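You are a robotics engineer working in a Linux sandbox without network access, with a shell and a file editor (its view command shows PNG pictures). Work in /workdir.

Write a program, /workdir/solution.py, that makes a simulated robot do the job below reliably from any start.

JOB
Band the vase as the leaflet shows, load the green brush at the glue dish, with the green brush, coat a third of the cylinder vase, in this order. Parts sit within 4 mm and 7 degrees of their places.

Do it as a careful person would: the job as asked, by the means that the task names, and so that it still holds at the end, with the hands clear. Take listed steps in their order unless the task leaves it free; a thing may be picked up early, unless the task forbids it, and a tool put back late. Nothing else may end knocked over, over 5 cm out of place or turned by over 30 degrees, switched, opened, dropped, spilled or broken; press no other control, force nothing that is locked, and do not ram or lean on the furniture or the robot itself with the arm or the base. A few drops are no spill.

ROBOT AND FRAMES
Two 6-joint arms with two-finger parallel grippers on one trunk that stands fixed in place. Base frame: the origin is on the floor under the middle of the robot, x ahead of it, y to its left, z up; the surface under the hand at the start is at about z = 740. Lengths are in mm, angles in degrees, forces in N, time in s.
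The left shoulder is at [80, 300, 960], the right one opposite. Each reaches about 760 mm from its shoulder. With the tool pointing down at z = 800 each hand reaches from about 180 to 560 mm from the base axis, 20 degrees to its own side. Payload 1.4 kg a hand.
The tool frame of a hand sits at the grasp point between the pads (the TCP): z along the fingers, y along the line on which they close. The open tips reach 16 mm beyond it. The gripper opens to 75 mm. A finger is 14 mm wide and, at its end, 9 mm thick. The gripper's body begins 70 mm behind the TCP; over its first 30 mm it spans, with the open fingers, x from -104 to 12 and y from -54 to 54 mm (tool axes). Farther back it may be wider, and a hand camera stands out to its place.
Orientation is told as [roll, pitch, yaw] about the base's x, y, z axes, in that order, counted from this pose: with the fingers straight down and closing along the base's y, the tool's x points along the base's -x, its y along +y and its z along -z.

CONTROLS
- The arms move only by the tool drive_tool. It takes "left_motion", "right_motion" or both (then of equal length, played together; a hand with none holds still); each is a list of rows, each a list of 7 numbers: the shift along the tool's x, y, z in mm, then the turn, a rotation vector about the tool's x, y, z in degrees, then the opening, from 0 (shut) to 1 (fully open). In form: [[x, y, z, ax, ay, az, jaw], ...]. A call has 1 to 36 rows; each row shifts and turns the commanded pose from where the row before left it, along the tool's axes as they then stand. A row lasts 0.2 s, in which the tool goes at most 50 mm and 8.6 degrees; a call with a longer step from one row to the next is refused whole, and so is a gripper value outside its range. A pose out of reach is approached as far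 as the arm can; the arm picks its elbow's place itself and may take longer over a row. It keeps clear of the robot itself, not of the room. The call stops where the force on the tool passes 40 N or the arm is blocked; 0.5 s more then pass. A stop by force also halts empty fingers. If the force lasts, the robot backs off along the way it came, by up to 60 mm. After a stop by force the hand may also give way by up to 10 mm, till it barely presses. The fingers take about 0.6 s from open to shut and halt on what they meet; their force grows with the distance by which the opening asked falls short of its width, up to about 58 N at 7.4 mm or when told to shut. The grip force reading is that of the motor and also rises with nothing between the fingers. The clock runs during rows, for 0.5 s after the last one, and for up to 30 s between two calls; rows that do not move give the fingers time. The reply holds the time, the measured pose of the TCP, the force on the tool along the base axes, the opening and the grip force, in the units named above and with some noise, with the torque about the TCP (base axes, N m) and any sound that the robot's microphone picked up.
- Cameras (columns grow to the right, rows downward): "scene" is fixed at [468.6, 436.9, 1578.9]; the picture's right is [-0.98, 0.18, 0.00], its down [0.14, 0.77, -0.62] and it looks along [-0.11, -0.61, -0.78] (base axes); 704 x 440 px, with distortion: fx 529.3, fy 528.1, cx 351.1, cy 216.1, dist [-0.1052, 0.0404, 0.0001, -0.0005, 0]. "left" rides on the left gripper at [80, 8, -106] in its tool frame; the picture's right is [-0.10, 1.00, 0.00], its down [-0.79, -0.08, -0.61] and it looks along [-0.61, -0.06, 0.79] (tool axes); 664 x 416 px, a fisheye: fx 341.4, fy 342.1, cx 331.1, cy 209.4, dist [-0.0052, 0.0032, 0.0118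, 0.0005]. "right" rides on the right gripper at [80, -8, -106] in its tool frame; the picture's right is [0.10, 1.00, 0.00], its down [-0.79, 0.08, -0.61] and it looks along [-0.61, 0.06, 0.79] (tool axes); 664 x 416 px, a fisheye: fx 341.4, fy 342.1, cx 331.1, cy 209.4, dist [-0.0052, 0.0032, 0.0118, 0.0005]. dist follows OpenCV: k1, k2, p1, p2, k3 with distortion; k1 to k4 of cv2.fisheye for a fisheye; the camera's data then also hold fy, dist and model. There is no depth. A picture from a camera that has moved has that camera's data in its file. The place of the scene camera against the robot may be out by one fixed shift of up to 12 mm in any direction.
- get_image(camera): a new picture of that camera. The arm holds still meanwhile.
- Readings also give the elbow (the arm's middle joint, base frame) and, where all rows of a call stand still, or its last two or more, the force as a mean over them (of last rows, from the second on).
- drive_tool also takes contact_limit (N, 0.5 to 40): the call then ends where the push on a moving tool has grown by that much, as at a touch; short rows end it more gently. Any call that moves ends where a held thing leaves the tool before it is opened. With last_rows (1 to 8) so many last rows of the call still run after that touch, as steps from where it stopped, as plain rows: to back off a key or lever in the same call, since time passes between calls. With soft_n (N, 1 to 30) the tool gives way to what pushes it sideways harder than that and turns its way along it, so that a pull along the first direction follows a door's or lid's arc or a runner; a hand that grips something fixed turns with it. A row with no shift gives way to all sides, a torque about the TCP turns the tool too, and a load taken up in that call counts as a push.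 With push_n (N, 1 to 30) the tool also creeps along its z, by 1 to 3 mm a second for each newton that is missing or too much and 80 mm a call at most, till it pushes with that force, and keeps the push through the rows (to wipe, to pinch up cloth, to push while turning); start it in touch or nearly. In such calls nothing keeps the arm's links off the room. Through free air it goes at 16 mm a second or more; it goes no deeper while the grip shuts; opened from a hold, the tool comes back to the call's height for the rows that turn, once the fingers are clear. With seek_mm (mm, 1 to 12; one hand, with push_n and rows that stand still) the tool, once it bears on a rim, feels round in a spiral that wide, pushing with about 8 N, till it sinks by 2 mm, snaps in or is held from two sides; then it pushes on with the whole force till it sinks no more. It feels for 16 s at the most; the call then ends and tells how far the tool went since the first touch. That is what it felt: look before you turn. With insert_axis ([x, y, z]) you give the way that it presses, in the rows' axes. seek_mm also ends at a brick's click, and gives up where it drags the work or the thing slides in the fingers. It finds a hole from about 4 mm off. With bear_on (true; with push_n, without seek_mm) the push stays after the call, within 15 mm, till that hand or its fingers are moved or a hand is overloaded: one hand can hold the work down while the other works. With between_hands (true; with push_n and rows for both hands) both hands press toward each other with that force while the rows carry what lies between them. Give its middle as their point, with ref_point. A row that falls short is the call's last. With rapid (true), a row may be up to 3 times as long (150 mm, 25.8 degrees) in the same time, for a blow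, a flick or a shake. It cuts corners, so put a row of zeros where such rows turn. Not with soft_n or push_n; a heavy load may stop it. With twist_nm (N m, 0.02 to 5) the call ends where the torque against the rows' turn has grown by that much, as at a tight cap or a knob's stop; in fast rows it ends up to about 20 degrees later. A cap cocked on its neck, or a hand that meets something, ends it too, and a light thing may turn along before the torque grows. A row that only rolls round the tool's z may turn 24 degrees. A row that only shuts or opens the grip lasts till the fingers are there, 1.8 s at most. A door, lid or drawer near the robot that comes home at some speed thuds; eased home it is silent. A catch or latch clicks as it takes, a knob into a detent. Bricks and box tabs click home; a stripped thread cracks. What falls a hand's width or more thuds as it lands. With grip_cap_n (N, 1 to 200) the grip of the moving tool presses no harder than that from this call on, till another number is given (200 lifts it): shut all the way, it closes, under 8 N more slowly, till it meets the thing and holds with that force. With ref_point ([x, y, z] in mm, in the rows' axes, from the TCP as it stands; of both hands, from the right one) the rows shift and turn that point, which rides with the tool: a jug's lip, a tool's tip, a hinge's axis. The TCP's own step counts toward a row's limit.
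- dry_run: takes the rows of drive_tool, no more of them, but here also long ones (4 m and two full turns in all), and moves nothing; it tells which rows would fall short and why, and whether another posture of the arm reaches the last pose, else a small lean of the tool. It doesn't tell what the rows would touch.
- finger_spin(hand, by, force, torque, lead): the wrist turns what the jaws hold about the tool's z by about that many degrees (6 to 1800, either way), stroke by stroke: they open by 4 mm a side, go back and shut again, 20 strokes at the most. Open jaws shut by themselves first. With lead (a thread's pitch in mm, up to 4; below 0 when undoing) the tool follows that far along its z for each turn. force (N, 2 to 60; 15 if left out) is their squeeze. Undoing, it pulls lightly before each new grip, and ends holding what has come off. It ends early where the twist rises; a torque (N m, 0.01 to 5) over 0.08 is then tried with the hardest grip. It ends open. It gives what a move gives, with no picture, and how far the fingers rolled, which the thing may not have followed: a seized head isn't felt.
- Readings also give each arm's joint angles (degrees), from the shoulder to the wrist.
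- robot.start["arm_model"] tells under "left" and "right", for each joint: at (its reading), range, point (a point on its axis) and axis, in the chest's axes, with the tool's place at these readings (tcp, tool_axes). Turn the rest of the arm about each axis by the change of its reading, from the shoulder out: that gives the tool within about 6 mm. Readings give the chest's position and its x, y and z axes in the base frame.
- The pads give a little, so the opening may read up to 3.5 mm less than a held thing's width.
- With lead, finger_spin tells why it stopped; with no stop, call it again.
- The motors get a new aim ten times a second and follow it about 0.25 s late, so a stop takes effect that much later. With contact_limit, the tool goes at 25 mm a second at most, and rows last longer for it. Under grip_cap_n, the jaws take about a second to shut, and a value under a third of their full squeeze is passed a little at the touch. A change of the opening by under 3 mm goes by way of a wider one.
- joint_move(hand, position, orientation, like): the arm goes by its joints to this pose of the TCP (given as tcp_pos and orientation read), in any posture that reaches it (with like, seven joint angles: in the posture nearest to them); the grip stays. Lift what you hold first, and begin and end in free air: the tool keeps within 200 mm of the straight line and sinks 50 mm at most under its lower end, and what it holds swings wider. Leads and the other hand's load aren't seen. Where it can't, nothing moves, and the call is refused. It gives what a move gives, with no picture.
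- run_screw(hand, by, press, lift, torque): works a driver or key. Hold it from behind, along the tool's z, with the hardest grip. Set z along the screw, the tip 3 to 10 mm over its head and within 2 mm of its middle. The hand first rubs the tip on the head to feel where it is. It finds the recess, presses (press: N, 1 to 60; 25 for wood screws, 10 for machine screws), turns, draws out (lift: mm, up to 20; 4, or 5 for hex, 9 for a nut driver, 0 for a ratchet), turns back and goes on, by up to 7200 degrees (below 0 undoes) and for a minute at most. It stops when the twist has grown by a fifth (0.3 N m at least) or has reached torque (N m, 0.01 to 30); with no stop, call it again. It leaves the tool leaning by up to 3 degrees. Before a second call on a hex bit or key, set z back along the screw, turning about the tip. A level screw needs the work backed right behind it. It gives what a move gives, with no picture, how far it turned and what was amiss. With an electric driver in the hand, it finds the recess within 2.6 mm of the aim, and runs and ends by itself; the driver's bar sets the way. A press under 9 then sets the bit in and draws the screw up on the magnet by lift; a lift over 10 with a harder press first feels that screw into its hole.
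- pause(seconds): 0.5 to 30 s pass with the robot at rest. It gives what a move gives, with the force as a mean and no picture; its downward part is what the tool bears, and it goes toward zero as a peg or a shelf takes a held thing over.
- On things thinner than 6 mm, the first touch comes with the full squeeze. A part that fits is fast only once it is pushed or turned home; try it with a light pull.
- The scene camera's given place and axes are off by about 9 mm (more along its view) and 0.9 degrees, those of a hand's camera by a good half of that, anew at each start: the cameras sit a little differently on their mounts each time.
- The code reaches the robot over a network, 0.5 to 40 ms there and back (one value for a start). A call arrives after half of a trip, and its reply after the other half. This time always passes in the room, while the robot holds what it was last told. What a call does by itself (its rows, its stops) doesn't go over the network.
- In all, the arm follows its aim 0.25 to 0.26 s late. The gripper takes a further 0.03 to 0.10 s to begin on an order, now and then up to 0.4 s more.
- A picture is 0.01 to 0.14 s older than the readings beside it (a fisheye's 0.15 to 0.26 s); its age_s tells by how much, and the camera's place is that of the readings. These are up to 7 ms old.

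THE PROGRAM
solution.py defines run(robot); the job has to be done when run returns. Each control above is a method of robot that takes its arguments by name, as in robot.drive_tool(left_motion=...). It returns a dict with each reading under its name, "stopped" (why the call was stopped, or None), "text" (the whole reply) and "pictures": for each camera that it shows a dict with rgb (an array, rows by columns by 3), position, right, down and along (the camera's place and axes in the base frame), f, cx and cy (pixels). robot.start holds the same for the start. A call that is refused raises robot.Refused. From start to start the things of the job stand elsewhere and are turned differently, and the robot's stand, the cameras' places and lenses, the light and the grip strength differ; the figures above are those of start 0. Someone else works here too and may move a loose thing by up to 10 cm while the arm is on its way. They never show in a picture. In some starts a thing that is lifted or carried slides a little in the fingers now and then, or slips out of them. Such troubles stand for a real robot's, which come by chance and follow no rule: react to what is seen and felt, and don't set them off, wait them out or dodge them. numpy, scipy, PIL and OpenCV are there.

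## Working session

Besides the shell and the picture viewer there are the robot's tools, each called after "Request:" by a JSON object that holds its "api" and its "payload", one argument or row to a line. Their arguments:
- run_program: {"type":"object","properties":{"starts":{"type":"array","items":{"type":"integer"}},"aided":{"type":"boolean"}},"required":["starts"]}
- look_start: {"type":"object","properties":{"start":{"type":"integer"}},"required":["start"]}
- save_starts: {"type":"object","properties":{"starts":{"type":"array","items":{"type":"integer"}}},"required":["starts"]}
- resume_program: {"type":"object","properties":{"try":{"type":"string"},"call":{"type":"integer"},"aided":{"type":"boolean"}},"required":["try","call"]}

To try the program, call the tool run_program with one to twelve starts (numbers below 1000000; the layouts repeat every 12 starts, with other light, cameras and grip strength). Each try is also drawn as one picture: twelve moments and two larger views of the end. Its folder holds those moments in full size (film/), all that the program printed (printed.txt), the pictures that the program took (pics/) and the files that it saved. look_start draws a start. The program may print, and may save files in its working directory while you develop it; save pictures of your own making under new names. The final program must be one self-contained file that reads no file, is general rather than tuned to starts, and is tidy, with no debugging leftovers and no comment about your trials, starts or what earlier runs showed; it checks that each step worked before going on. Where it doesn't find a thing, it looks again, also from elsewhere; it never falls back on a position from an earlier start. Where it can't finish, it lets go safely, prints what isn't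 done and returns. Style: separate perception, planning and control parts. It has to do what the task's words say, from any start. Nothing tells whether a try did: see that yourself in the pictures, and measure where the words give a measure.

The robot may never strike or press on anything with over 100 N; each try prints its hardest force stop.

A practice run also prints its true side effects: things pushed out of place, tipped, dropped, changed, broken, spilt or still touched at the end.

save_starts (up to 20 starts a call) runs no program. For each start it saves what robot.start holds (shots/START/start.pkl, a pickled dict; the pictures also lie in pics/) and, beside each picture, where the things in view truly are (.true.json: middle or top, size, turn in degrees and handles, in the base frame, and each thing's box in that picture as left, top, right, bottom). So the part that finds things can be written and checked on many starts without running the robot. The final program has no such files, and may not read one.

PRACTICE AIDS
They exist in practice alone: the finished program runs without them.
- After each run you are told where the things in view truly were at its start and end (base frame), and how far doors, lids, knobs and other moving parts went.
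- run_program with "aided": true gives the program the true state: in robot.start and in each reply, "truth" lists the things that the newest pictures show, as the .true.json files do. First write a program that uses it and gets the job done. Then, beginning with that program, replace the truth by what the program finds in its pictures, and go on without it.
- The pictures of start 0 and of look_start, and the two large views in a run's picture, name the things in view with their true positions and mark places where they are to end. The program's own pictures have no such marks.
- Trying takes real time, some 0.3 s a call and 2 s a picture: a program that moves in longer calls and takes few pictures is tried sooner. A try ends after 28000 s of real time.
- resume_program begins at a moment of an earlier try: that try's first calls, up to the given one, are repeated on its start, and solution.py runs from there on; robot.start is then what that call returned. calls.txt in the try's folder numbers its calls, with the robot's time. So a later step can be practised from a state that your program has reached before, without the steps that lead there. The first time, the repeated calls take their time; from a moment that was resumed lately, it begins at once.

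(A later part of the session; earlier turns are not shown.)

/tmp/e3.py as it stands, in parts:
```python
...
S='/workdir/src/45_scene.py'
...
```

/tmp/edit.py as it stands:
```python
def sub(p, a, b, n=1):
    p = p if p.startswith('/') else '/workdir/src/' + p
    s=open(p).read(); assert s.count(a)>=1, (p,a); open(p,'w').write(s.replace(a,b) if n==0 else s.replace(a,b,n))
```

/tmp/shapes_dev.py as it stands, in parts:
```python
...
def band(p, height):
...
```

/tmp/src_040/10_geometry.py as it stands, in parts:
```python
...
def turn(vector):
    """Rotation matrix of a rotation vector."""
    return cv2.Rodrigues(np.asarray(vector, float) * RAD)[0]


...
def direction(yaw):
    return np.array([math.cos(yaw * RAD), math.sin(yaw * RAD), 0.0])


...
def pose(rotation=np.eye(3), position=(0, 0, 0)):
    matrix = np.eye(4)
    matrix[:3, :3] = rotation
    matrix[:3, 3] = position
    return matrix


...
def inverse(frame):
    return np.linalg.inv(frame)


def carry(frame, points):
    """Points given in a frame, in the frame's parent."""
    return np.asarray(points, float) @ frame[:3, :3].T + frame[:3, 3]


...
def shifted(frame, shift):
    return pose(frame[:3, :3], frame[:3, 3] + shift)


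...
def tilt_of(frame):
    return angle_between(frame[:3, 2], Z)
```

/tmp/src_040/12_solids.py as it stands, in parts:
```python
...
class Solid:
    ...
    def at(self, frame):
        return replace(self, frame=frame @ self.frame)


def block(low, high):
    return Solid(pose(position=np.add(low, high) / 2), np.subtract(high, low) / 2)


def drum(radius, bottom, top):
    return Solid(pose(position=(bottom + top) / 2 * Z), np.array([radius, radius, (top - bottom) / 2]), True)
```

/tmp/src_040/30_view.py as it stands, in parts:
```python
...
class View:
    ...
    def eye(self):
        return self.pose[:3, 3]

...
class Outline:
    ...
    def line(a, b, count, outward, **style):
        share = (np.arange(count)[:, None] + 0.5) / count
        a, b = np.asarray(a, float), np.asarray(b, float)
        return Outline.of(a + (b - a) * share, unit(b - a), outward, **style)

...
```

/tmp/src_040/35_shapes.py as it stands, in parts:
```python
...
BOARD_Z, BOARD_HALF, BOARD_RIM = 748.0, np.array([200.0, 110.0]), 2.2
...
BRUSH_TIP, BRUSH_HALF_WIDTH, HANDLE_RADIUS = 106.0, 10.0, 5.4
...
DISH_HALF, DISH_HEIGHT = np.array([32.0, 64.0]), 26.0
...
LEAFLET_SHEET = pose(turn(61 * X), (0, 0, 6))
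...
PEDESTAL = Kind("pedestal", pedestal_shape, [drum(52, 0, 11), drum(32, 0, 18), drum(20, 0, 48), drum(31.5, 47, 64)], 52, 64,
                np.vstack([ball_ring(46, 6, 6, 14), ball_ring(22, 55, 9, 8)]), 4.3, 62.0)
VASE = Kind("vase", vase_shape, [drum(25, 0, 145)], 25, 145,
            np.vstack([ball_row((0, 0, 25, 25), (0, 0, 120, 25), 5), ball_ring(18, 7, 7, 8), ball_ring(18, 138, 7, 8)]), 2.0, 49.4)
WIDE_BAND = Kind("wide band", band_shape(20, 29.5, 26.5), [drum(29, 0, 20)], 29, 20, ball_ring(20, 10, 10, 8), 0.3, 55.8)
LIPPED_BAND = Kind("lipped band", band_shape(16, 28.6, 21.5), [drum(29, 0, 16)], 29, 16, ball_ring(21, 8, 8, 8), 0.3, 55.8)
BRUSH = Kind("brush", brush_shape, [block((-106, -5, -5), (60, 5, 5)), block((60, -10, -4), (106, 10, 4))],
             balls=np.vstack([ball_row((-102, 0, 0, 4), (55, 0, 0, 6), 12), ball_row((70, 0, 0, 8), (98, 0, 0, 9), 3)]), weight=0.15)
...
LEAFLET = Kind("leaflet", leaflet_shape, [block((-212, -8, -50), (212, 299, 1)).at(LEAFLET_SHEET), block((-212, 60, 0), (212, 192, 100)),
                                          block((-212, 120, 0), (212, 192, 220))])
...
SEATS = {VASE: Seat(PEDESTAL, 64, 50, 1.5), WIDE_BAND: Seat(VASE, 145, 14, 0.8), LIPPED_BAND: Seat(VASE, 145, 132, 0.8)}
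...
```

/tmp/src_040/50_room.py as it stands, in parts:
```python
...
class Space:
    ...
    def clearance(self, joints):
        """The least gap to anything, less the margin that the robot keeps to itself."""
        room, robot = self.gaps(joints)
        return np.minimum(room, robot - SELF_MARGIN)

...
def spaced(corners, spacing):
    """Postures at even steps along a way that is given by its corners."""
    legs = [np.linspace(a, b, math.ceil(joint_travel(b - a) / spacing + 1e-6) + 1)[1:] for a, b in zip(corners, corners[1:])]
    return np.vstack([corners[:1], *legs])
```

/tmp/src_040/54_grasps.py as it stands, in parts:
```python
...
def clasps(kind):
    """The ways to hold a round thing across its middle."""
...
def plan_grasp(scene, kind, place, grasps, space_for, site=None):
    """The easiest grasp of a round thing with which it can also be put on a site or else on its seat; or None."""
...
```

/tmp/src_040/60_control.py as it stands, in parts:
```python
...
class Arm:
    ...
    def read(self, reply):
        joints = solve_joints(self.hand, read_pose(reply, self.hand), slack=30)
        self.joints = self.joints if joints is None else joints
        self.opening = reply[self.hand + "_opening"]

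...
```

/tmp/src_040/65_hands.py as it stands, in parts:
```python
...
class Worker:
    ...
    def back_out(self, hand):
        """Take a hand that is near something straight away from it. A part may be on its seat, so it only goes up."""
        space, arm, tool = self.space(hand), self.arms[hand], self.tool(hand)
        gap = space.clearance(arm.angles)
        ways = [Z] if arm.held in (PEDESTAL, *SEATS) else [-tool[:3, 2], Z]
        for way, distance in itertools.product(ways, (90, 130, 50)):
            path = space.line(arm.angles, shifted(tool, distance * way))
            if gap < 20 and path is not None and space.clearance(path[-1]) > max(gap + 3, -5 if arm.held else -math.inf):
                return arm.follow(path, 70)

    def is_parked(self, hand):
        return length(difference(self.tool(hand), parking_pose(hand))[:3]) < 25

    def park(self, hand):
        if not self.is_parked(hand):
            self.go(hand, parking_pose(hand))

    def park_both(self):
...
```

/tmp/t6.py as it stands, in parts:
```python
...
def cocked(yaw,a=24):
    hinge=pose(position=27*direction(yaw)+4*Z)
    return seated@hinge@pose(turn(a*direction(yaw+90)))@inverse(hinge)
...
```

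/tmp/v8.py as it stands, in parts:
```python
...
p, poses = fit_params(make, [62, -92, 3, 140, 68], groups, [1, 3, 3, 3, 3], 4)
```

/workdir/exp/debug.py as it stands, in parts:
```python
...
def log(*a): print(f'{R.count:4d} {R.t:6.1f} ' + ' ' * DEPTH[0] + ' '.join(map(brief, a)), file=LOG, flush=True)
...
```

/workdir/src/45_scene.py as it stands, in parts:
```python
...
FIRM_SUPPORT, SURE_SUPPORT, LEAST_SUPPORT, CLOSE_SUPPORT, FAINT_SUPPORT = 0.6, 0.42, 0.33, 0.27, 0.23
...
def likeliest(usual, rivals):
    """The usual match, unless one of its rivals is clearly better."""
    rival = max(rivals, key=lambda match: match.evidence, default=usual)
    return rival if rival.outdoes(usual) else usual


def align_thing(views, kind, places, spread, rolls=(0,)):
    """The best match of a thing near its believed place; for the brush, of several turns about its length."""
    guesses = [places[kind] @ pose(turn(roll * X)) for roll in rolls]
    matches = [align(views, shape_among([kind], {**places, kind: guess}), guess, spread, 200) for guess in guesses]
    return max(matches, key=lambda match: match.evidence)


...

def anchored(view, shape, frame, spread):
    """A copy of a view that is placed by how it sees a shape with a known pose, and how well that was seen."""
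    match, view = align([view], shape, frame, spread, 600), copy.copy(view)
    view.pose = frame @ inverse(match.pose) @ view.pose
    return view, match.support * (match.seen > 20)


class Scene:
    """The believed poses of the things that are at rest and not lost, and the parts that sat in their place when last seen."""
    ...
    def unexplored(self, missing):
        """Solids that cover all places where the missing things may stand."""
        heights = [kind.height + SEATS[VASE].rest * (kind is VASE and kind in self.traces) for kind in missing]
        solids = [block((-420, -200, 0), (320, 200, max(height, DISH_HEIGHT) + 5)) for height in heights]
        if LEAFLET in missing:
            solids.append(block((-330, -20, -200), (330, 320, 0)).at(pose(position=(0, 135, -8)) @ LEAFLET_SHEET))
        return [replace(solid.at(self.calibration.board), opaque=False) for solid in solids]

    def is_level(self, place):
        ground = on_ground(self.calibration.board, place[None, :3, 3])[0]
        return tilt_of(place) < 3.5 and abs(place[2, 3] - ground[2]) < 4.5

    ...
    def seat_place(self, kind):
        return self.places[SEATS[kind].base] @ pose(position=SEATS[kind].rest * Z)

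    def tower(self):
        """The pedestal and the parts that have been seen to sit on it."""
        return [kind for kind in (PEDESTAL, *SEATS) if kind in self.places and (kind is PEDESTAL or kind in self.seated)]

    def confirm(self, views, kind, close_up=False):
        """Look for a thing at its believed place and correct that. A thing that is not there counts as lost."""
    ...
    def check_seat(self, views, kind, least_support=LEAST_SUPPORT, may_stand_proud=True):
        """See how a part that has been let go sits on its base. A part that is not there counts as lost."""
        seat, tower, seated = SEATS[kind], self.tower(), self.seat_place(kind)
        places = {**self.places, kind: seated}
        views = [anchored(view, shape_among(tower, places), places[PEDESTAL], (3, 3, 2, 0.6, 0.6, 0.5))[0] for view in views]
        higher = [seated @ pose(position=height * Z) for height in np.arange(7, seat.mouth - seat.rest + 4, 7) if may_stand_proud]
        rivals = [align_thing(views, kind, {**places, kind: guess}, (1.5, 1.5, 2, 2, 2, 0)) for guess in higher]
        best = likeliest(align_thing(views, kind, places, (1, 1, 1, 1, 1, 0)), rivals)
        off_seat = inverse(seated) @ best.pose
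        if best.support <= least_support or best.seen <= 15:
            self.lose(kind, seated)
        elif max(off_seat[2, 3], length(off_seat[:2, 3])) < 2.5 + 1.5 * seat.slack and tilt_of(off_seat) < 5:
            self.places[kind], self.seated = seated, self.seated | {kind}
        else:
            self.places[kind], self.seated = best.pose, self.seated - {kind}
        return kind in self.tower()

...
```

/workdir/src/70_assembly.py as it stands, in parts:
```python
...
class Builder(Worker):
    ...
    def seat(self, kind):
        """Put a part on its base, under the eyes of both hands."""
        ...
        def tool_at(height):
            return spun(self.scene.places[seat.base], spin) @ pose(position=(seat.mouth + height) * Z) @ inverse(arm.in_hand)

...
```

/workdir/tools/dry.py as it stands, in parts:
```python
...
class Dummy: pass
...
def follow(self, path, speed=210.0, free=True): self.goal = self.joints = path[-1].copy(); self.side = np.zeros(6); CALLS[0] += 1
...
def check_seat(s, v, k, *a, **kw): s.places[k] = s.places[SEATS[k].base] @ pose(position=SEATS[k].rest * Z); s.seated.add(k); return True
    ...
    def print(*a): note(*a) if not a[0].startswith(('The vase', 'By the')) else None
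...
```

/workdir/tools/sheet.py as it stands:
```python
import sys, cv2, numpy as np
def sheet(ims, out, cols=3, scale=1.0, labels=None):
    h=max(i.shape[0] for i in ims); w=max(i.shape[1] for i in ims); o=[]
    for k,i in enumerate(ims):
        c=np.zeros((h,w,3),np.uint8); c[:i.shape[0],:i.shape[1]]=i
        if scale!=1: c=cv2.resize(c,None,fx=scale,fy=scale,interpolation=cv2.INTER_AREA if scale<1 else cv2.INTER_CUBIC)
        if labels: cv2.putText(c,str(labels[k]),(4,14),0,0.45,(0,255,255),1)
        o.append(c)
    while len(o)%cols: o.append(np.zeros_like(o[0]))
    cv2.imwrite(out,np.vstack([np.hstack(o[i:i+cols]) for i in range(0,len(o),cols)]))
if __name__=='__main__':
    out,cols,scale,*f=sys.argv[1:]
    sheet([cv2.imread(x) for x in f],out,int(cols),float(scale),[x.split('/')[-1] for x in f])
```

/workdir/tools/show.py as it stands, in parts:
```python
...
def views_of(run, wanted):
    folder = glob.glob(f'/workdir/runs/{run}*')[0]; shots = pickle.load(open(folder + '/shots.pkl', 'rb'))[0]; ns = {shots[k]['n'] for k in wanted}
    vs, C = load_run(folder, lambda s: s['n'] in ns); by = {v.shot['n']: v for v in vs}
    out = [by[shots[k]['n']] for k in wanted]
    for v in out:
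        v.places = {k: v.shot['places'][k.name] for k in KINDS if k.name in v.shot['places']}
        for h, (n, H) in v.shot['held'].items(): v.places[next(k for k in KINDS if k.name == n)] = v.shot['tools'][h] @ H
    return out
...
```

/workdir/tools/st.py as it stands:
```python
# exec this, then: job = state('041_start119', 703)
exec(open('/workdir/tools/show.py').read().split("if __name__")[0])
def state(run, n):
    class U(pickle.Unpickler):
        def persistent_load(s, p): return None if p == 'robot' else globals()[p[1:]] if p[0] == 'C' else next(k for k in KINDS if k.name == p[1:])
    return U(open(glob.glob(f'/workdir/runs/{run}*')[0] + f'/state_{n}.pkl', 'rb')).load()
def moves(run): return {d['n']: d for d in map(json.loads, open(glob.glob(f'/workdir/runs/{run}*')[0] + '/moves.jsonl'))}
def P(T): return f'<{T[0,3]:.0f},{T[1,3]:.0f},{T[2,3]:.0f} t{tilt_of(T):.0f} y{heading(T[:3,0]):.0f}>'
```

```bash
cd /workdir && cp -r src /tmp/src_before_fixes && cat > /tmp/e1.py <<'EOF'
exec(open('/workdir/tools/edit.py').read())
sub('65_hands.py', '''        """Take a hand that is near something straight away from it. A part may be on its seat, so it only goes up."""
        space, arm, tool = self.space(hand), self.arms[hand], self.tool(hand)
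        gap = space.clearance(arm.angles)
        ways = [Z] if arm.held in (PEDESTAL, *SEATS) else [-tool[:3, 2], Z]
        for way, distance in itertools.product(ways, (90, 130, 50)):
            path = space.line(arm.angles, shifted(tool, distance * way))
            if gap < 20 and path is not None and space.clearance(path[-1]) > max(gap + 3, -5 if arm.held else -math.inf):
                return arm.follow(path, 70)
''', '''        """Take a hand that is near something straight away from it. A part may be on its seat, so it only goes up.
        Bristles that are well over the board may be under the lipped band, so they take the widest of all ways."""
        space, arm, tool = self.space(hand), self.arms[hand], self.tool(hand)
        gap = space.clearance(arm.angles)
        aloft = arm.held is BRUSH and carry(tool @ arm.in_hand, BRUSH_TIP * X)[2] > BOARD_Z + 2 * DISH_HEIGHT
        ways = [Z] if arm.held in (PEDESTAL, *SEATS) else [-tool[:3, 2], Z] + [direction(yaw) for yaw in range(0, 360, 45) if aloft]
        lines = (space.line(arm.angles, shifted(tool, distance * way)) for way, distance in itertools.product(ways, (90, 130, 50)))
        paths = [path for path in lines if path is not None and space.clearance(path[-1]) > max(gap + 3, -5 if arm.held else -math.inf)]

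        def width(path):
            gaps = space.clearance(spaced(path, 0.5))
            return min(gaps.min(), gap - 1), np.minimum(gaps, 20).mean()

        if gap < 20 and paths:
            arm.follow(max(paths, key=width) if aloft else paths[0], 70)
''')
sub('45_scene.py', '''        if LEAFLET in missing:
            solids.append(block((-330, -20, -200), (330, 320, 0)).at(pose(position=(0, 135, -8)) @ LEAFLET_SHEET))
        return [replace(solid.at(self.calibration.board), opaque=False) for solid in solids]
''', '''        if LEAFLET in missing:
            solids.append(block((-330, -20, -200), (330, 320, 0)).at(pose(position=(0, 135, -8)) @ LEAFLET_SHEET))
        solids = [solid.at(self.calibration.board) for solid in solids]
        if VASE in self.tower() and (WIDE_BAND in missing or LIPPED_BAND in missing):
            solids.append(drum(VASE.radius + 20, VASE.height - 20, VASE.height + 45).at(self.places[VASE]))
        return [replace(solid, opaque=False) for solid in solids]
''')
sub('45_scene.py', '''        higher = [seated @ pose(position=height * Z) for height in np.arange(7, seat.mouth - seat.rest + 4, 7) if may_stand_proud]
        rivals = [align_thing(views, kind, {**places, kind: guess}, (1.5, 1.5, 2, 2, 2, 0)) for guess in higher]
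        best = likeliest(align_thing(views, kind, places, (1, 1, 1, 1, 1, 0)), rivals)
''', '''        higher = [seated @ pose(position=height * Z) for height in np.arange(7, seat.mouth - seat.rest + 4, 7) if may_stand_proud]
        rivals = [align_thing(views, kind, {**places, kind: guess}, (1.5, 1.5, 2, 2, 2, 0)) for guess in higher]
        best = likeliest(align_thing(views, kind, places, (1, 1, 1, 1, 1, 0)), rivals)
        if kind is LIPPED_BAND and best.support < FIRM_SUPPORT:
            rivals = [align_thing(views, kind, {**places, kind: cocked(seated, yaw)}, (3, 3, 3, 6, 6, 0)) for yaw in range(0, 360, 45)]
            best = likeliest(best, [rival for rival in rivals if rival.support > SURE_SUPPORT])
''')
sub('45_scene.py', '''def anchored(view, shape, frame, spread):''', '''def cocked(seated, yaw):
    """The pose of the lipped band where it has ridden up on one side of the vase's rim."""
    hinge = pose(position=19 * direction(yaw) + 4 * Z)
    return seated @ hinge @ pose(turn(24 * direction(yaw + 90))) @ inverse(hinge)


def anchored(view, shape, frame, spread):''')
EOF
python /tmp/e1.py && sed -n 150,258p src/35_shapes.py && head -c 700 runs/041_start119*/moves.jsonl; cat tools/mk.sh; cat tools/build.py
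```

```text
def gripper_shape(hand, opening):
    """The front part of a hand's fingers as another camera sees it, in the tool frame."""
    def shape(eye):
        outline = silhouette(eye, [(hull, dict(change=BRIGHTER, contrast=0.03)) for hull in gripper_hulls(hand, opening)[:4]], 160)
        return outline.only(outline.points[:, 2] > -45)
    return shape


GLUE_HALF, GLUE_CORNER, GLUE_LEVEL = np.array([28.7, 57.7]), 18.4, 9.6
DISH_HALF, DISH_HEIGHT = np.array([32.0, 64.0]), 26.0


def dish_shape(eye):
    """The edge of the glue, which is bluer than the glass around it."""
    style = dict(change=-unit(BLUER + 0.25 * BRIGHTER), contrast=0.012)
    lines = []
    for a, b, outward in rectangle_sides(GLUE_HALF - GLUE_CORNER):
        corner = np.array([direction(heading(outward) + angle) for angle in (12, 34, 56, 78)])
        out = GLUE_CORNER * outward + GLUE_LEVEL * Z
        lines += [Outline.line(a + out, b + out, round(length(b - a) / 4), outward, **style),
                  Outline.of(b + GLUE_CORNER * corner + GLUE_LEVEL * Z, np.cross(Z, corner), corner, **style)]
    return Outline.join(lines)


LEAFLET_HALF_WIDTH, LEAFLET_LENGTH = 210.0, 297.0
LEAFLET_SHEET = pose(turn(61 * X), (0, 0, 6))


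def leaflet_shape(eye):
    """The sheet's edges, its ruled lines and its one large round figure; the frame is under its lower edge."""
    w, h = LEAFLET_HALF_WIDTH, LEAFLET_LENGTH
    lines = [Outline.line((-w, 0, 0), (w, 0, 0), 40, -Y, change=-BRIGHTER, contrast=0.03),
             Outline.line((-w, h, 0), (w, h, 0), 20, Y, change=-BRIGHTER, contrast=0.03),
             Outline.line((-200, 140, 0), (200, 140, 0), 30, Y, contrast=0.015),
             *(Outline.line((x, 8, 0), (x, 265, 0), 20, X, contrast=0.015) for x in (-w, -68, 68, w))]
    figure = circle(X, 51.5, 0, 30, change=BRIGHTER, contrast=0.03)
    return Outline.join([*lines, figure.at(pose(position=(135, 65, 0)))]).at(LEAFLET_SHEET)


@dataclass(eq=False)
class Kind:
    """What is known of a thing beforehand. A round thing's frame is at the middle of its foot, with z up its axis."""
    name: str
    shape: Callable
    solids: list
    radius: float = 0.0
    height: float = 0.0
    balls: np.ndarray = None
    weight: float = 0.0
    grip_width: float = 0.0

    def middle(self, frame):
        return carry(frame, self.height / 2 * Z)


def ball_ring(radius, z, size, count):
    return np.array([(*(radius * direction(angle) + z * Z), size) for angle in np.arange(count) * 360 / count])


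PEDESTAL = Kind("pedestal", pedestal_shape, [drum(52, 0, 11), drum(32, 0, 18), drum(20, 0, 48), drum(31.5, 47, 64)], 52, 64,
                np.vstack([ball_ring(46, 6, 6, 14), ball_ring(22, 55, 9, 8)]), 4.3, 62.0)
VASE = Kind("vase", vase_shape, [drum(25, 0, 145)], 25, 145,
            np.vstack([ball_row((0, 0, 25, 25), (0, 0, 120, 25), 5), ball_ring(18, 7, 7, 8), ball_ring(18, 138, 7, 8)]), 2.0, 49.4)
WIDE_BAND = Kind("wide band", band_shape(20, 29.5, 26.5), [drum(29, 0, 20)], 29, 20, ball_ring(20, 10, 10, 8), 0.3, 55.8)
LIPPED_BAND = Kind("lipped band", band_shape(16, 28.6, 21.5), [drum(29, 0, 16)], 29, 16, ball_ring(21, 8, 8, 8), 0.3, 55.8)
BRUSH = Kind("brush", brush_shape, [block((-106, -5, -5), (60, 5, 5)), block((60, -10, -4), (106, 10, 4))],
             balls=np.vstack([ball_row((-102, 0, 0, 4), (55, 0, 0, 6), 12), ball_row((70, 0, 0, 8), (98, 0, 0, 9), 3)]), weight=0.15)
DISH = Kind("glue dish", dish_shape, [block((*-DISH_HALF, 0), (*DISH_HALF, DISH_HEIGHT))])
LEAFLET = Kind("leaflet", leaflet_shape, [block((-212, -8, -50), (212, 299, 1)).at(LEAFLET_SHEET), block((-212, 60, 0), (212, 192, 100)),
                                          block((-212, 120, 0), (212, 192, 220))])
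BOARD_SOLIDS = [block((*-BOARD_HALF, -8), (*BOARD_HALF, 0)), block((-82, -100, 0), (-68, -60, 24)), block((18, -100, 0), (32, -60, 24))]
BRUSH_ON_RESTS = pose(position=(-12, -80, 23))
KINDS = (LEAFLET, PEDESTAL, VASE, WIDE_BAND, LIPPED_BAND, BRUSH, DISH)
SCREENS = {PEDESTAL: drum(31, 48, 63), WIDE_BAND: drum(30, 0, 20), LIPPED_BAND: drum(30, 0, 16)}


@dataclass
class Seat:
    """Where a part belongs on its base: the heights there at which its foot enters and comes to rest,
    and by how much it may miss the mouth."""
    base: Kind
    mouth: float
    rest: float
    slack: float


SEATS = {VASE: Seat(PEDESTAL, 64, 50, 1.5), WIDE_BAND: Seat(VASE, 145, 14, 0.8), LIPPED_BAND: Seat(VASE, 145, 132, 0.8)}


def shape_among(kinds, places):
    """The outline of some things as one shape, in the first one's frame, less what the others hide of it."""
    to_first = inverse(places[kinds[0]])

    def shape(eye):
        outlines = []
        for kind in kinds:
            frame = to_first @ places[kind]
            outline = kind.shape(local(frame, eye)).at(frame)
            sights = outline.points[:, None] + unit(eye - outline.points)[:, None] * np.arange(3, 100, 4)[:, None]
            for other in SCREENS.keys() & places.keys() - {kind}:
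                clear = SCREENS[other].at(to_first @ places[other]).distance(sights).min(axis=1) > 0
                outline, sights = outline.only(clear), sights[clear]
            outlines.append(outline)
        return Outline.join(outlines)
    return shape


{"n": 1, "hand": "left", "speed": 200, "free": true, "held": null, "start": [-0.301, 26.823, 93.554, 59.514, 89.301, 0.699], "goal": [4.412, -2.663, 106.287, 76.647, 90.0, 4.412], "got": [4.455, -2.536, 106.377, 76.557, 89.969, 4.455], "side": [1.0, -1.0, 1.0, 1.0, 1.0, 1.0], "turning": [1.0, -1.0, 1.0, 1.0, 0.999, 1.0], "bias": [0.0, 0.0, 0.0, 0.0, 0.0, 0.0], "extra": [0.0, 0.0, 0.0, 0.0, 0.0, 0.0], "command": [4.661, -2.907, 106.527, 76.882, 90.281, 4.816]}
{"n": 2, "hand": "right", "speed": 200, "free": true, "held": null, "start": [0.443, 26.824, 93.694, 59.379, 90.499, -0.457], "goal": [-4.412, -2.663, 106.287, 76.647, 90.0, -4.412], "got": [-4.671, -2.698, 106.383, 76.523, 89.917, -4.8#!/bin/bash
# mk.sh 'python lines to append'  -> debug solution.py
cd /workdir; printf '%s\n' "$@" > /tmp/extra.py; python tools/build.py exp/debug.py /tmp/extra.py && python -m pyflakes solution.py 2>/dev/null | head; python -c "compile(open('/workdir/solution.py').read(), 's', 'exec')"
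import sys, glob
# build.py [extra files...]  -> solution.py ; without extras the final program
parts=[open(f).read() for f in sorted(glob.glob('/workdir/src/*.py'))+sys.argv[1:]]
open('/workdir/solution.py','w').write(''.join(parts))
```

```bash
cd /workdir && sed -n 725,745p runs/041_start119*/log.txt | cut -c1-220; sed -n 2050,2125p runs/041_start119*/log.txt | cut -c1-200; cat tools/show.py | head -60
```

```text
 243  501.3   . (V83) brush M(<471.2,200.5,944.6 t75.8 y-81> s0.20 n67)
 243  501.3   . (V83) brush M(<465.2,185.0,967.4 t63.3 y-89> s0.50 n52)
 243  501.3   . (V83) brush M(<465.9,185.3,966.1 t79.7 y-88> s0.53 n52)
 243  501.3   . (V83) brush M(<466.0,185.4,966.2 t89.4 y-88> s0.66 n50)
 243  501.3   . (V83) brush M(<464.2,185.4,965.8 t62.1 y-89> s0.56 n51)
 243  501.3   . (V83) brush M(<465.9,185.3,966.3 t46.4 y-88> s0.52 n54)
 243  501.3   . (V83) brush M(<465.4,185.2,967.1 t33.3 y-89> s0.56 n49)
 243  501.3  in_hand (V83) brush <462.3,243.9,989.0 t56.0 y70> <-14.5,-0.3,61.2 t89.8 y-177> (1.50 1.00 0.00 1.50 3.00 2.00) False = <-14.1,0.8,61.3 t86.5 y-180>
 244  504.9  slide left (<464.8,197.4,969.5 t58.4 y49> <477.1,189.4,969.7 t58.4 y49>) 40 = None err [-1.52  0.21  0.52 -0.49 -0.1  -0.1 ] q [  1.  19.  97.  51. 147. 105.]
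 244  504.9  PRESS 156.00 36 18 120.00 sunk 3.39 z 121.91 az 153.69
 245  508.1  slide left (<481.1,191.0,892.5 t58.4 y49>) 40 = None err [-6.05 -1.03 -1.87 -0.48  1.68  0.02] q [  1.  26. 106.  36. 147. 105.]
 245  508.1  PRESS 156.00 36 18 42.00 sunk 2.12 z 42.20 az 155.03
 245  508.1 PRINT Setback in 'coat a third of the vase': the left hand cannot reach that far.
 245  508.1 > recover
 247  509.9  > back_out left
 248  513.5  > back_out right
 248  513.5 == state saved
 248  513.5 > brush_stripe
 249  517.2  go left <409.7,239.7,947.7 t66.7 y72> = None err [-0.74  0.89 -4.05  0.01  0.01  0.15] q [ 13.   9. 119.  42. 156.  92.]
 250  517.2  look left V84
 250  517.2  confirm (V84) vase True = True <502.8,15.0,793.5 t0.8 y-0>
 645 1407.3   . (V189) wide band M(<500.2,20.3,904.1 t0.5 y-0> s0.18 n51)
 645 1407.3   . (V189) wide band M(<505.1,14.1,910.3 t0.4 y-0> s0.20 n47)
 645 1407.3   . (V189) wide band M(<505.0,14.3,918.1 t0.9 y-0> s0.14 n37)
 645 1407.3   . (V189) wide band M(<502.5,17.1,926.1 t1.7 y-0> s0.21 n17)
 645 1407.3   . (V189) wide band M(<502.1,16.8,929.4 t1.9 y-0> s0.25 n29)
 645 1407.3   . (V189) wide band M(<502.5,17.2,939.6 t1.1 y-0> s0.11 n30)
 645 1407.3   . (V189) wide band M(<502.7,17.0,945.5 t1.1 y-0> s0.13 n33)
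 645 1407.3   . (V189) wide band M(<502.8,17.0,812.6 t0.7 y-0> s0.47 n112)
 645 1407.3  check_seat (V189) wide band = True <501.9,16.5,812.7 t0.4 y-0> cpu1.3
 645 1407.3   . (V189) lipped band M(<504.5,13.3,938.8 t1.0 y-0> s0.32 n37)
 645 1407.3   . (V189) lipped band M(<502.6,17.1,945.6 t0.8 y-0> s0.20 n33)
 645 1407.3   . (V189) lipped band M(<502.2,17.1,930.3 t0.6 y-0> s0.18 n52)
 645 1407.3  check_seat (V189) lipped band = False None
 645 1407.3 PRINT Setback in 'check the banded vase': the lipped band does not sit in its place.
 645 1407.3 > recover
 647 1411.0  > back_out left
 647 1411.0  > back_out right
 647 1411.0 == state saved
 647 1411.0 > locate
 648 1414.5  go right <275.0,-320.0,985.0 t0.0 y180> = None err [-1.04 -0.5  -0.92 -0.14 -0.02 -0.  ] q [ -4.  -2. 107.  75.  88.  -2.]
 650 1417.6  look left V190
 651 1421.0  go left <275.0,320.0,985.0 t0.0 y180> = None err [-3.45  0.65  1.93  0.48  0.2  -0.36] q [  5.  -2. 106.  78.  89.   5.]
 653 1424.4  look right V191
 654 1427.9  go right <275.0,-320.0,985.0 t0.0 y180> = None err [-0.79 -2.23  0.52 -0.65  0.32  0.29] q [ -4.  -2. 106.  75.  89.  -2.]
 655 1427.9  look scene V192
 655 1427.9   search = (M(<863.9,-387.7,734.6 t3.4 y0> s0.37 n213) M(<864.8,-387.7,734.5 t5.0 y-0> s0.36 n214) M(<860.6,-378.6,739.7 t9.5 y0> s0.36 n176) M(<636.7,192.3,738.0 t11.2 y-1> s0.22 n328)) c
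 655 1427.9    . (V190 V192) lipped band M(<502.4,17.3,930.8 t1.2 y-0> s0.35 n150)
 655 1427.9   check_seat (V190 V192) lipped band 0.33 = True <502.4,17.1,930.7 t0.4 y-0>
 655 1427.9  find (V190 V191 V192) (lipped band) = None {leaflet:<598.8,-121.4,740.0 t0.0 y-137> glue dish:<653.9,171.6,738.4 t0.8 y41> pedestal:<501.7,16.2,748.7 t0.4 y-0> vase:<501.9,16.4,798.7 t0.4
 655 1427.9 == state saved
 655 1427.9 > inspect
 657 1434.8  look right V193
 657 1434.8  confirm (V193) pedestal False = True <502.6,16.5,748.2 t0.2 y-0>
 657 1434.8   . (V193) wide band M(<503.2,17.1,812.6 t0.3 y-0> s0.55 n112)
 657 1434.8   . (V193) wide band M(<505.2,18.1,829.4 t1.9 y-0> s0.21 n112)
 657 1434.8   . (V193) wide band M(<503.8,17.1,831.2 t1.2 y-0> s0.20 n112)
 657 1434.8   . (V193) wide band M(<501.4,20.3,841.1 t2.4 y-0> s0.14 n112)
 657 1434.8   . (V193) wide band M(<501.6,20.4,847.1 t2.1 y-0> s0.09 n112)
 657 1434.8   . (V193) wide band M(<501.3,20.7,852.7 t1.2 y-0> s0.12 n120)
 657 1434.8   . (V193) wide band M(<501.4,20.6,861.7 t0.8 y-0> s0.12 n120)
 657 1434.8   . (V193) wide band M(<505.0,13.7,868.8 t0.9 y-0> s0.11 n120)
 657 1434.8   . (V193) wide band M(<501.9,20.7,876.4 t0.8 y-0> s0.11 n120)
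 657 1434.8   . (V193) wide band M(<501.4,20.5,882.2 t0.9 y-0> s0.09 n120)
 657 1434.8   . (V193) wide band M(<501.9,20.6,890.8 t1.1 y-0> s0.10 n113)
 657 1434.8   . (V193) wide band M(<505.1,13.6,896.5 t0.5 y-0> s0.10 n110)
 657 1434.8   . (V193) wide band M(<505.1,13.7,903.3 t1.7 y-0> s0.12 n82)
 657 1434.8   . (V193) wide band M(<501.4,20.5,908.5 t0.2 y-0> s0.18 n47)
 657 1434.8   . (V193) wide band M(<501.8,20.5,917.4 t0.7 y-0> s0.12 n39)
 657 1434.8   . (V193) wide band M(<503.3,16.8,924.8 t2.0 y-0> s0.20 n31)
 657 1434.8   . (V193) wide band M(<503.2,17.1,932.2 t0.4 y-0> s0.18 n41)
 657 1434.8   . (V193) wide band M(<503.0,16.5,935.9 t0.9 y-0> s0.19 n37)
 657 1434.8   . (V193) wide band M(<503.2,17.1,945.9 t0.8 y-0> s0.14 n36)
 657 1434.8   . (V193) wide band M(<503.6,17.1,811.9 t0.5 y-0> s0.55 n112)
 657 1434.8  check_seat (V193) wide band = True <502.8,16.7,812.2 t0.2 y-0> cpu1.3
 657 1434.8   . (V193) lipped band M(<504.8,13.3,937.1 t1.4 y-0> s0.33 n57)
 657 1434.8   . (V193) lipped band M(<503.4,16.8,944.4 t2.6 y-0> s0.21 n37)
 657 1434.8   . (V193) lipped band M(<503.7,15.5,929.9 t0.9 y-0> s0.20 n61)
 657 1434.8  check_seat (V193) lipped band = False <504.8,13.3,937.1 t1.4 y-0>
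 657 1434.8 PRINT Setback in 'check the banded vase': the lipped band does not sit in its place.
 657 1434.8 > recover
 659 1438.5  > back_out left
 659 1438.5  > back_out right
 659 1438.5 == state saved
 659 1438.5 > put_away
 659 1438.5 > seat lipped band
 660 1442.2  go right <275.0,-320.0,985.0 t0.0 y180> = None err [-0.35 -0.81  0.45 -0.17  0.21 -0.22] q [ -4.  -2. 106.  75.  88.  -2.]
 660 1442.2  plan_grasp = Grasp(left tilt35 [ 6.9   0.   15.56] off60 open75) cpu1.5
 660 1442.2  > take lipped band Grasp(left tilt35 [ 6.9   0.   15.56] off60 open75)
 660 1442.2   > close_on lipped band Grasp(left tilt35 [ 6.9   0.   15.56] off60 open75) function
 661 1444.8    grip Arm 75.00 = None 74.80
 662 1448.2    go left <474.5,36.9,1002.6 t35.6 y139> = None err [ 0.38 -2.31 -0.07 -0.42  0.28 -0.18] q [-31.  27.  70.  48.  94.   7.]
 663 1448.2    look left V194
 663 1448.2    confirm (V194) lipped band False = False None
 663 1448.2 PRINT Setback in 'seat the lipped band': the lipped band is not where it was.
 663 1448.2 > recover
 665 1450.2  > back_out left
# show.py RUN out.png scale size  n[:what] ...   : views with the believed outlines (red) and the true ones (green), cropped around a thing
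exec(open('/workdir/tools/dev.py').read())
KN = dict(pedestal=PEDESTAL, vase=VASE, wide=WIDE_BAND, lipped=LIPPED_BAND, brush=BRUSH, dish=DISH)
def views_of(run, wanted):
    folder = glob.glob(f'/workdir/runs/{run}*')[0]; shots = pickle.load(open(folder + '/shots.pkl', 'rb'))[0]; ns = {shots[k]['n'] for k in wanted}
    vs, C = load_run(folder, lambda s: s['n'] in ns); by = {v.shot['n']: v for v in vs}
    out = [by[shots[k]['n']] for k in wanted]
    for v in out:
        v.places = {k: v.shot['places'][k.name] for k in KINDS if k.name in v.shot['places']}
        for h, (n, H) in v.shot['held'].items(): v.places[next(k for k in KINDS if k.name == n)] = v.shot['tools'][h] @ H
    return out
if __name__ == '__main__':
    run, out, s, size = sys.argv[1], sys.argv[2], int(sys.argv[3]), int(sys.argv[4]); tiles = []
    specs = [a.split(':') for a in sys.argv[5:]]
    for v, sp in zip(views_of(run, [int(a[0]) for a in specs]), specs):
        im = canvas(v, s)
        if len(sp) < 4 or sp[3] != 'raw':
            for k, P in v.places.items():
                if k is not LEAFLET: draw(im, v, shape_among([k], v.places), P, s, (0, 0, 255), 0.8)
        if len(sp) > 1: im = around(im, v, carry(v.places[KN[sp[1]]], (float(sp[2]) if len(sp) > 2 else 0) * (X if sp[1] == 'brush' else Z)), s, size)
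        im = im.copy(); cv2.putText(im, f'V{sp[0]} {v.cam}', (4, 16), 0, 0.55, (0, 255, 255), 1); tiles.append(im)
    cols = max(1, min(len(tiles), 1500 // tiles[0].shape[1])); H, W = max(t.shape[0] for t in tiles), max(t.shape[1] for t in tiles)
    tiles = [cv2.copyMakeBorder(t, 0, H - t.shape[0], 0, W - t.shape[1], 0) for t in tiles]; tiles += [tiles[0] * 0] * (-len(tiles) % cols)
    cv2.imwrite(out, np.vstack([np.hstack(tiles[k:k + cols]) for k in range(0, len(tiles), cols)]))
```

```bash
cd /workdir && tools/mk.sh "MOST_SETBACKS=16" "MOST_VAIN_SEARCHES=2" && cat tools/dev.py | head -30 && cat > /tmp/t8.py <<'EOF'
exec(open('/workdir/tools/st.py').read())
job=state('041_start119',241); m=moves('041_start119')
arm=job.arms['left']; arm.joints=np.array(m[245]['got']); arm.side=np.array(m[245]['side'])
arm.follow=lambda path,speed: print('follow', P(job.space('left').tool_at(path[0])), P(job.space('left').tool_at(path[-1])), np.round(job.space('left').clearance(path)))
job.back_out('left')
print('vase', P(job.scene.places[VASE]))
for ns,ls,msp in (([189],LEAST_SUPPORT,True),([193],LEAST_SUPPORT,True),([190,192],LEAST_SUPPORT,False),([194],LEAST_SUPPORT,True)):
    job=state('041_start119',647); vs=views_of('041_start119',ns); S=job.scene
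    r=S.check_seat(vs,LIPPED_BAND,ls,msp); p=S.places.get(LIPPED_BAND)
    print(ns,r,None if p is None else (P(p), np.round((inverse(S.seat_place(LIPPED_BAND))@p)[:3,2:].T,2)))
    if ns==[189] and p is not None:
        g=plan_grasp(S,LIPPED_BAND,p,clasps(LIPPED_BAND),job.empty_space); print(g and (g.hand,P(p@inverse(g.in_hand)),g.stand_off))
        print('confirm',S.confirm(views_of('041_start119',[194]),LIPPED_BAND), P(S.places.get(LIPPED_BAND,np.eye(4))))
EOF
OMP_NUM_THREADS=1 python /tmp/t8.py
```

```text
import glob, pickle, json, sys, time, os
for f in sorted(glob.glob('/workdir/src/*.py')): exec(compile(open(f).read(), f, 'exec'))
sys.path.insert(0, '/workdir/tools')
from sheet import sheet
np.set_printoptions(precision=2, suppress=True, linewidth=200)
def load_start(i): return pickle.load(open(f'/workdir/shots/{i}/start.pkl', 'rb'))
def start_truth(i):
    th = {}
    for c in ['scene', 'left', 'right']:
        for k in range(i % 12, 32, 12):
            for t in json.load(open(f'/workdir/shots/{k}/pics/000_{c}.true.json'))['things']: th[t['name']] = t
    return th
def canvas(view, s=2, gamma=0.8, mask=False):
    im = (255 * np.clip(view.rgb / 1.15, 0, 1) ** gamma).astype(np.uint8)[..., ::-1].copy()
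    if mask: im[view.free * view.open_to < 9000] = (im[view.free * view.open_to < 9000] * [1, 0.6, 1]).astype(np.uint8)
    return cv2.resize(im, None, fx=s, fy=s, interpolation=cv2.INTER_CUBIC)
def dots(im, px, s=2, col=(0, 0, 255), r=1):
    for u in px:
        if abs(u).max() < 3000: cv2.circle(im, tuple(np.round(((u + 0.5) * s - 0.5) * 8).astype(int)), int(r * 8), col, -1, cv2.LINE_AA, 3)
def draw(im, view, shape, frame, s=2, col=(0, 0, 255), r=1):
    P = carry(frame, shape(local(frame, view.eye)).points); dots(im, view.project(P)[view.sees(P)], s, col, r)
def around(im, view, point, s=2, size=90):
    u = np.round(view.project(point) * s).astype(int); p = cv2.copyMakeBorder(im, size * s, size * s, size * s, size * s, 0)
    u = np.clip(u, 0, [im.shape[1], im.shape[0]]); return p[u[1]:u[1] + 2 * size * s, u[0]:u[0] + 2 * size * s]
def fit_mount(view, hand, opening):
    view.pose = nominal_mount(hand); T = transport(view.eye, np.zeros(3))
    m = align([view], finger_shape(hand, opening), pose(), T @ np.diag(np.square([4.5, 3.5, 5, .3, .05, .3])) @ T.T, 800)
    view.pose = view.given
    return inverse(m.pose) @ nominal_mount(hand), m.support
def mask_hand(view, hand, mount, opening):
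follow <475,190,891 t121 y50> <345,190,891 t121 y50> [-1.  8. 17. 28. 39. 50. 62. 62. 60. 59. 59. 60.]
vase <502,13,800 t1 y-0>
[189] False ('<502,15,938 t27 y1>', array([[ 0.38, -0.23,  0.9 ],
       [-0.3 , -1.9 ,  7.  ]]))
('right', '<506,10,953 t143 y-167>', 60.0)
confirm True <504,16,938 t27 y2>
[193] False ('<502,15,940 t23 y2>', array([[ 0.28, -0.27,  0.92],
       [-0.38, -2.14,  8.92]]))
[190, 192] False ('<504,16,938 t25 y1>', array([[ 0.35, -0.23,  0.91],
       [ 1.35, -1.16,  7.64]]))
[194] False ('<503,17,938 t28 y7>', array([[ 0.39, -0.26,  0.88],
       [ 0.61, -0.54,  7.53]]))
```

```bash
cd /workdir && cat > /tmp/t9.py <<'EOF'
exec(open('/workdir/tools/st.py').read())
import re
orig=likeliest
for folder in sorted(sum((glob.glob(f'/workdir/runs/{r}*') for r in sys.argv[1:]),[])):
    name=os.path.basename(folder)
    for m in re.finditer(r'check_seat \(([V\d ]+)\) lipped band(.*?) = (\w+)',open(folder+'/log.txt').read()):
        ns=[int(x[1:]) for x in m.group(1).split()]
        vs=views_of(name,ns); S=Scene(); S.places={k:p for k,p in vs[0].places.items() if k in (PEDESTAL,VASE,WIDE_BAND)}
        if len(S.places)<3: print(name[-8:],ns,'skip'); continue
        S.seated={VASE,WIDE_BAND}
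        rec=[]
        def likeliest(u,r):
            r=list(r); rec.append((round(u.support,2),round(u.evidence,1),[(round(x.support,2),round(x.evidence,1),round(tilt_of(x.pose))) for x in sorted(r,key=lambda x:-x.evidence)[:1]])); return orig(u,r)
        r=S.check_seat(vs,LIPPED_BAND)
        print(name[-8:],ns,m.group(3),r,'DIFF' if str(r)!=m.group(3) else '',rec[1:] or rec[0][:2],flush=True)
EOF
(OMP_NUM_THREADS=1 python /tmp/t9.py 040 039 > /tmp/o9a.txt 2>&1 &) ; OMP_NUM_THREADS=1 python /tmp/t9.py 041 038 > /tmp/o9b.txt 2>&1; sleep 3; cat /tmp/o9a.txt /tmp/o9b.txt
```

```text
start100 [46, 47] True True  [(0.5, 64.8, [(0.5, 65.8, 3)])]
start101 [55, 56] True True  [(0.53, 76.3, [(0.53, 77.1, 1)])]
start101 [128] True True  (0.71, 26.9)
start102 [49, 50] True True  (0.7, 115.7)
start102 [143] True False DIFF [(0.59, 17.3, [(0.64, 20.9, 3)])]
start103 [41, 42] True True  (0.62, 93.5)
start103 [144] True True  (0.64, 24.9)
start104 [50, 51] True True  (0.62, 96.6)
start104 [158] True True  (0.65, 23.0)
start105 [41, 42] True True  (0.62, 96.5)
start105 [150] True True  (0.63, 24.7)
start106 [48, 49] True True  [(0.51, 71.9, [(0.51, 71.1, 1)])]
start106 [154] True True  (0.54, 18.9)
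start107 [51, 52] True True  [(0.59, 90.5, [(0.58, 88.2, 1)])]
start107 [112] True True  (0.61, 16.2)
_start96 [46, 47] True True  (0.7, 115.7)
_start96 [169] True True  (0.68, 21.9)
_start97 [57, 58] True True  [(0.57, 85.0, [(0.57, 84.7, 1)])]
_start97 [229] True True  (0.71, 19.5)
_start98 [48, 49] True True  (0.66, 106.0)
_start98 [148] True True  (0.62, 24.6)
_start99 [45, 46] True True  [(0.52, 70.6, [(0.51, 69.6, 1)])]
_start99 [99] True True  (0.73, 14.9)
_start84 [44, 45] True True  (0.62, 95.1)
_start84 [157, 158] skip
_start84 [176] True True  (0.64, 25.3)
_start85 [47, 48] True True  (0.66, 102.2)
_start85 [160] True True  (0.69, 27.5)
_start86 [44, 45] True True  [(0.48, 64.4, [(0.48, 65.3, 1)])]
_start87 [45, 46] True True  [(0.39, 42.8, [])]
_start87 [135] True True  [(0.59, 18.7, [(0.51, 10.2, 8)])]
_start88 [50, 51] True True  [(0.55, 72.5, [(0.55, 72.7, 1)])]
_start88 [86, 87] skip
_start88 [86, 87, 88, 89, 90, 91, 92] skip
_start89 [53, 54] True True  [(0.6, 89.4, [(0.6, 88.9, 0)])]
_start89 [144] True True  (0.74, 28.7)
_start90 [45, 46] True True  [(0.55, 82.1, [(0.55, 82.0, 1)])]
_start90 [65, 66] skip
_start90 [121] True True  (0.73, 18.6)
_start91 [43, 44] True True  (0.64, 98.0)
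_start91 [125] True True  [(0.58, 20.6, [(0.64, 24.9, 2)])]
_start92 [52, 53] True True  (0.61, 92.2)
_start92 [71, 72] skip
_start92 [111, 112] skip
_start92 [122, 123] skip
_start92 [150] True True  (0.71, 26.9)
_start93 [47, 48] True True  (0.61, 95.5)
_start93 [115] True True  (0.62, 31.8)
_start94 [54, 55] True True  [(0.47, 63.2, [(0.45, 55.2, 1)])]
_start94 [109, 110] skip
_start94 [147] True True  [(0.59, 21.8, [(0.63, 24.8, 3)])]
_start95 [59, 60] True True  [(0.52, 71.3, [])]
_start95 [132] True True  [(0.58, 19.9, [(0.63, 22.6, 2)])]
start108 [69, 70] True True  [(0.59, 89.9, [(0.59, 90.6, 1)])]
start108 [195] True True  (0.65, 17.1)
start109 [41, 42] True True  [(0.57, 85.0, [(0.57, 86.3, 1)])]
start109 [131] True True  (0.64, 23.9)
start110 [50, 51] True True  (0.72, 117.0)
start110 [186] True True  (0.63, 22.9)
start111 [49, 50] True True  [(0.5, 66.2, [(0.5, 66.7, 1)])]
start111 [102] True True  [(0.58, 12.1, [])]
start112 [65, 66] True True  [(0.51, 70.3, [(0.5, 66.1, 1)])]
start112 [194] True True  [(0.55, 14.4, [(0.42, 13.7, 14)])]
start113 [81, 82] True True  [(0.49, 70.5, [(0.49, 70.1, 1)])]
start113 [168] True False DIFF [(0.57, 20.0, [(0.66, 25.8, 2)])]
start114 [45, 46] True True  (0.72, 119.9)
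start114 [138] True False DIFF [(0.54, 19.2, [(0.63, 24.1, 2)])]
start115 [43, 44] True True  (0.63, 96.6)
start115 [162] True True  [(0.6, 24.5, [(0.45, 11.4, 13)])]
start116 [54, 55] True True  [(0.59, 88.5, [(0.59, 88.4, 0)])]
start117 [41, 42] True True  (0.72, 121.6)
start117 [153] True True  (0.66, 22.9)
start118 [56, 57] True True  [(0.52, 73.1, [(0.51, 70.2, 1)])]
start118 [179] True True  (0.69, 29.6)
start119 [47, 48] True True  [(0.56, 79.8, [(0.55, 78.8, 0)])]
start119 [189] False False  [(0.11, -3.1, [(0.57, 14.5, 27)])]
start119 [190, 192] True False DIFF [(0.35, 22.4, [(0.68, 63.0, 25)])]
start119 [193] False False  [(0.33, 7.2, [(0.63, 18.4, 23)])]
start119 [195, 197] False False  [(0.35, 21.3, [(0.69, 61.1, 24)])]
start119 [201, 195] False False  [(0.37, 14.6, [(0.74, 28.8, 25)])]
start119 [201, 195] False False  [(0.37, 14.6, [(0.74, 28.8, 25)])]
start119 [201, 195] False False  [(0.37, 14.6, [(0.74, 28.8, 25)])]
start119 [211, 213] False False  [(0.33, 22.6, [(0.65, 64.3, 24)])]
start119 [211, 217] False False  [(0.38, 18.2, [(0.6, 33.8, 26)])]
start119 [211, 217] False False  [(0.38, 18.2, [(0.6, 33.8, 26)])]
start119 [211, 217] False False  [(0.38, 18.2, [(0.6, 33.8, 26)])]
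```

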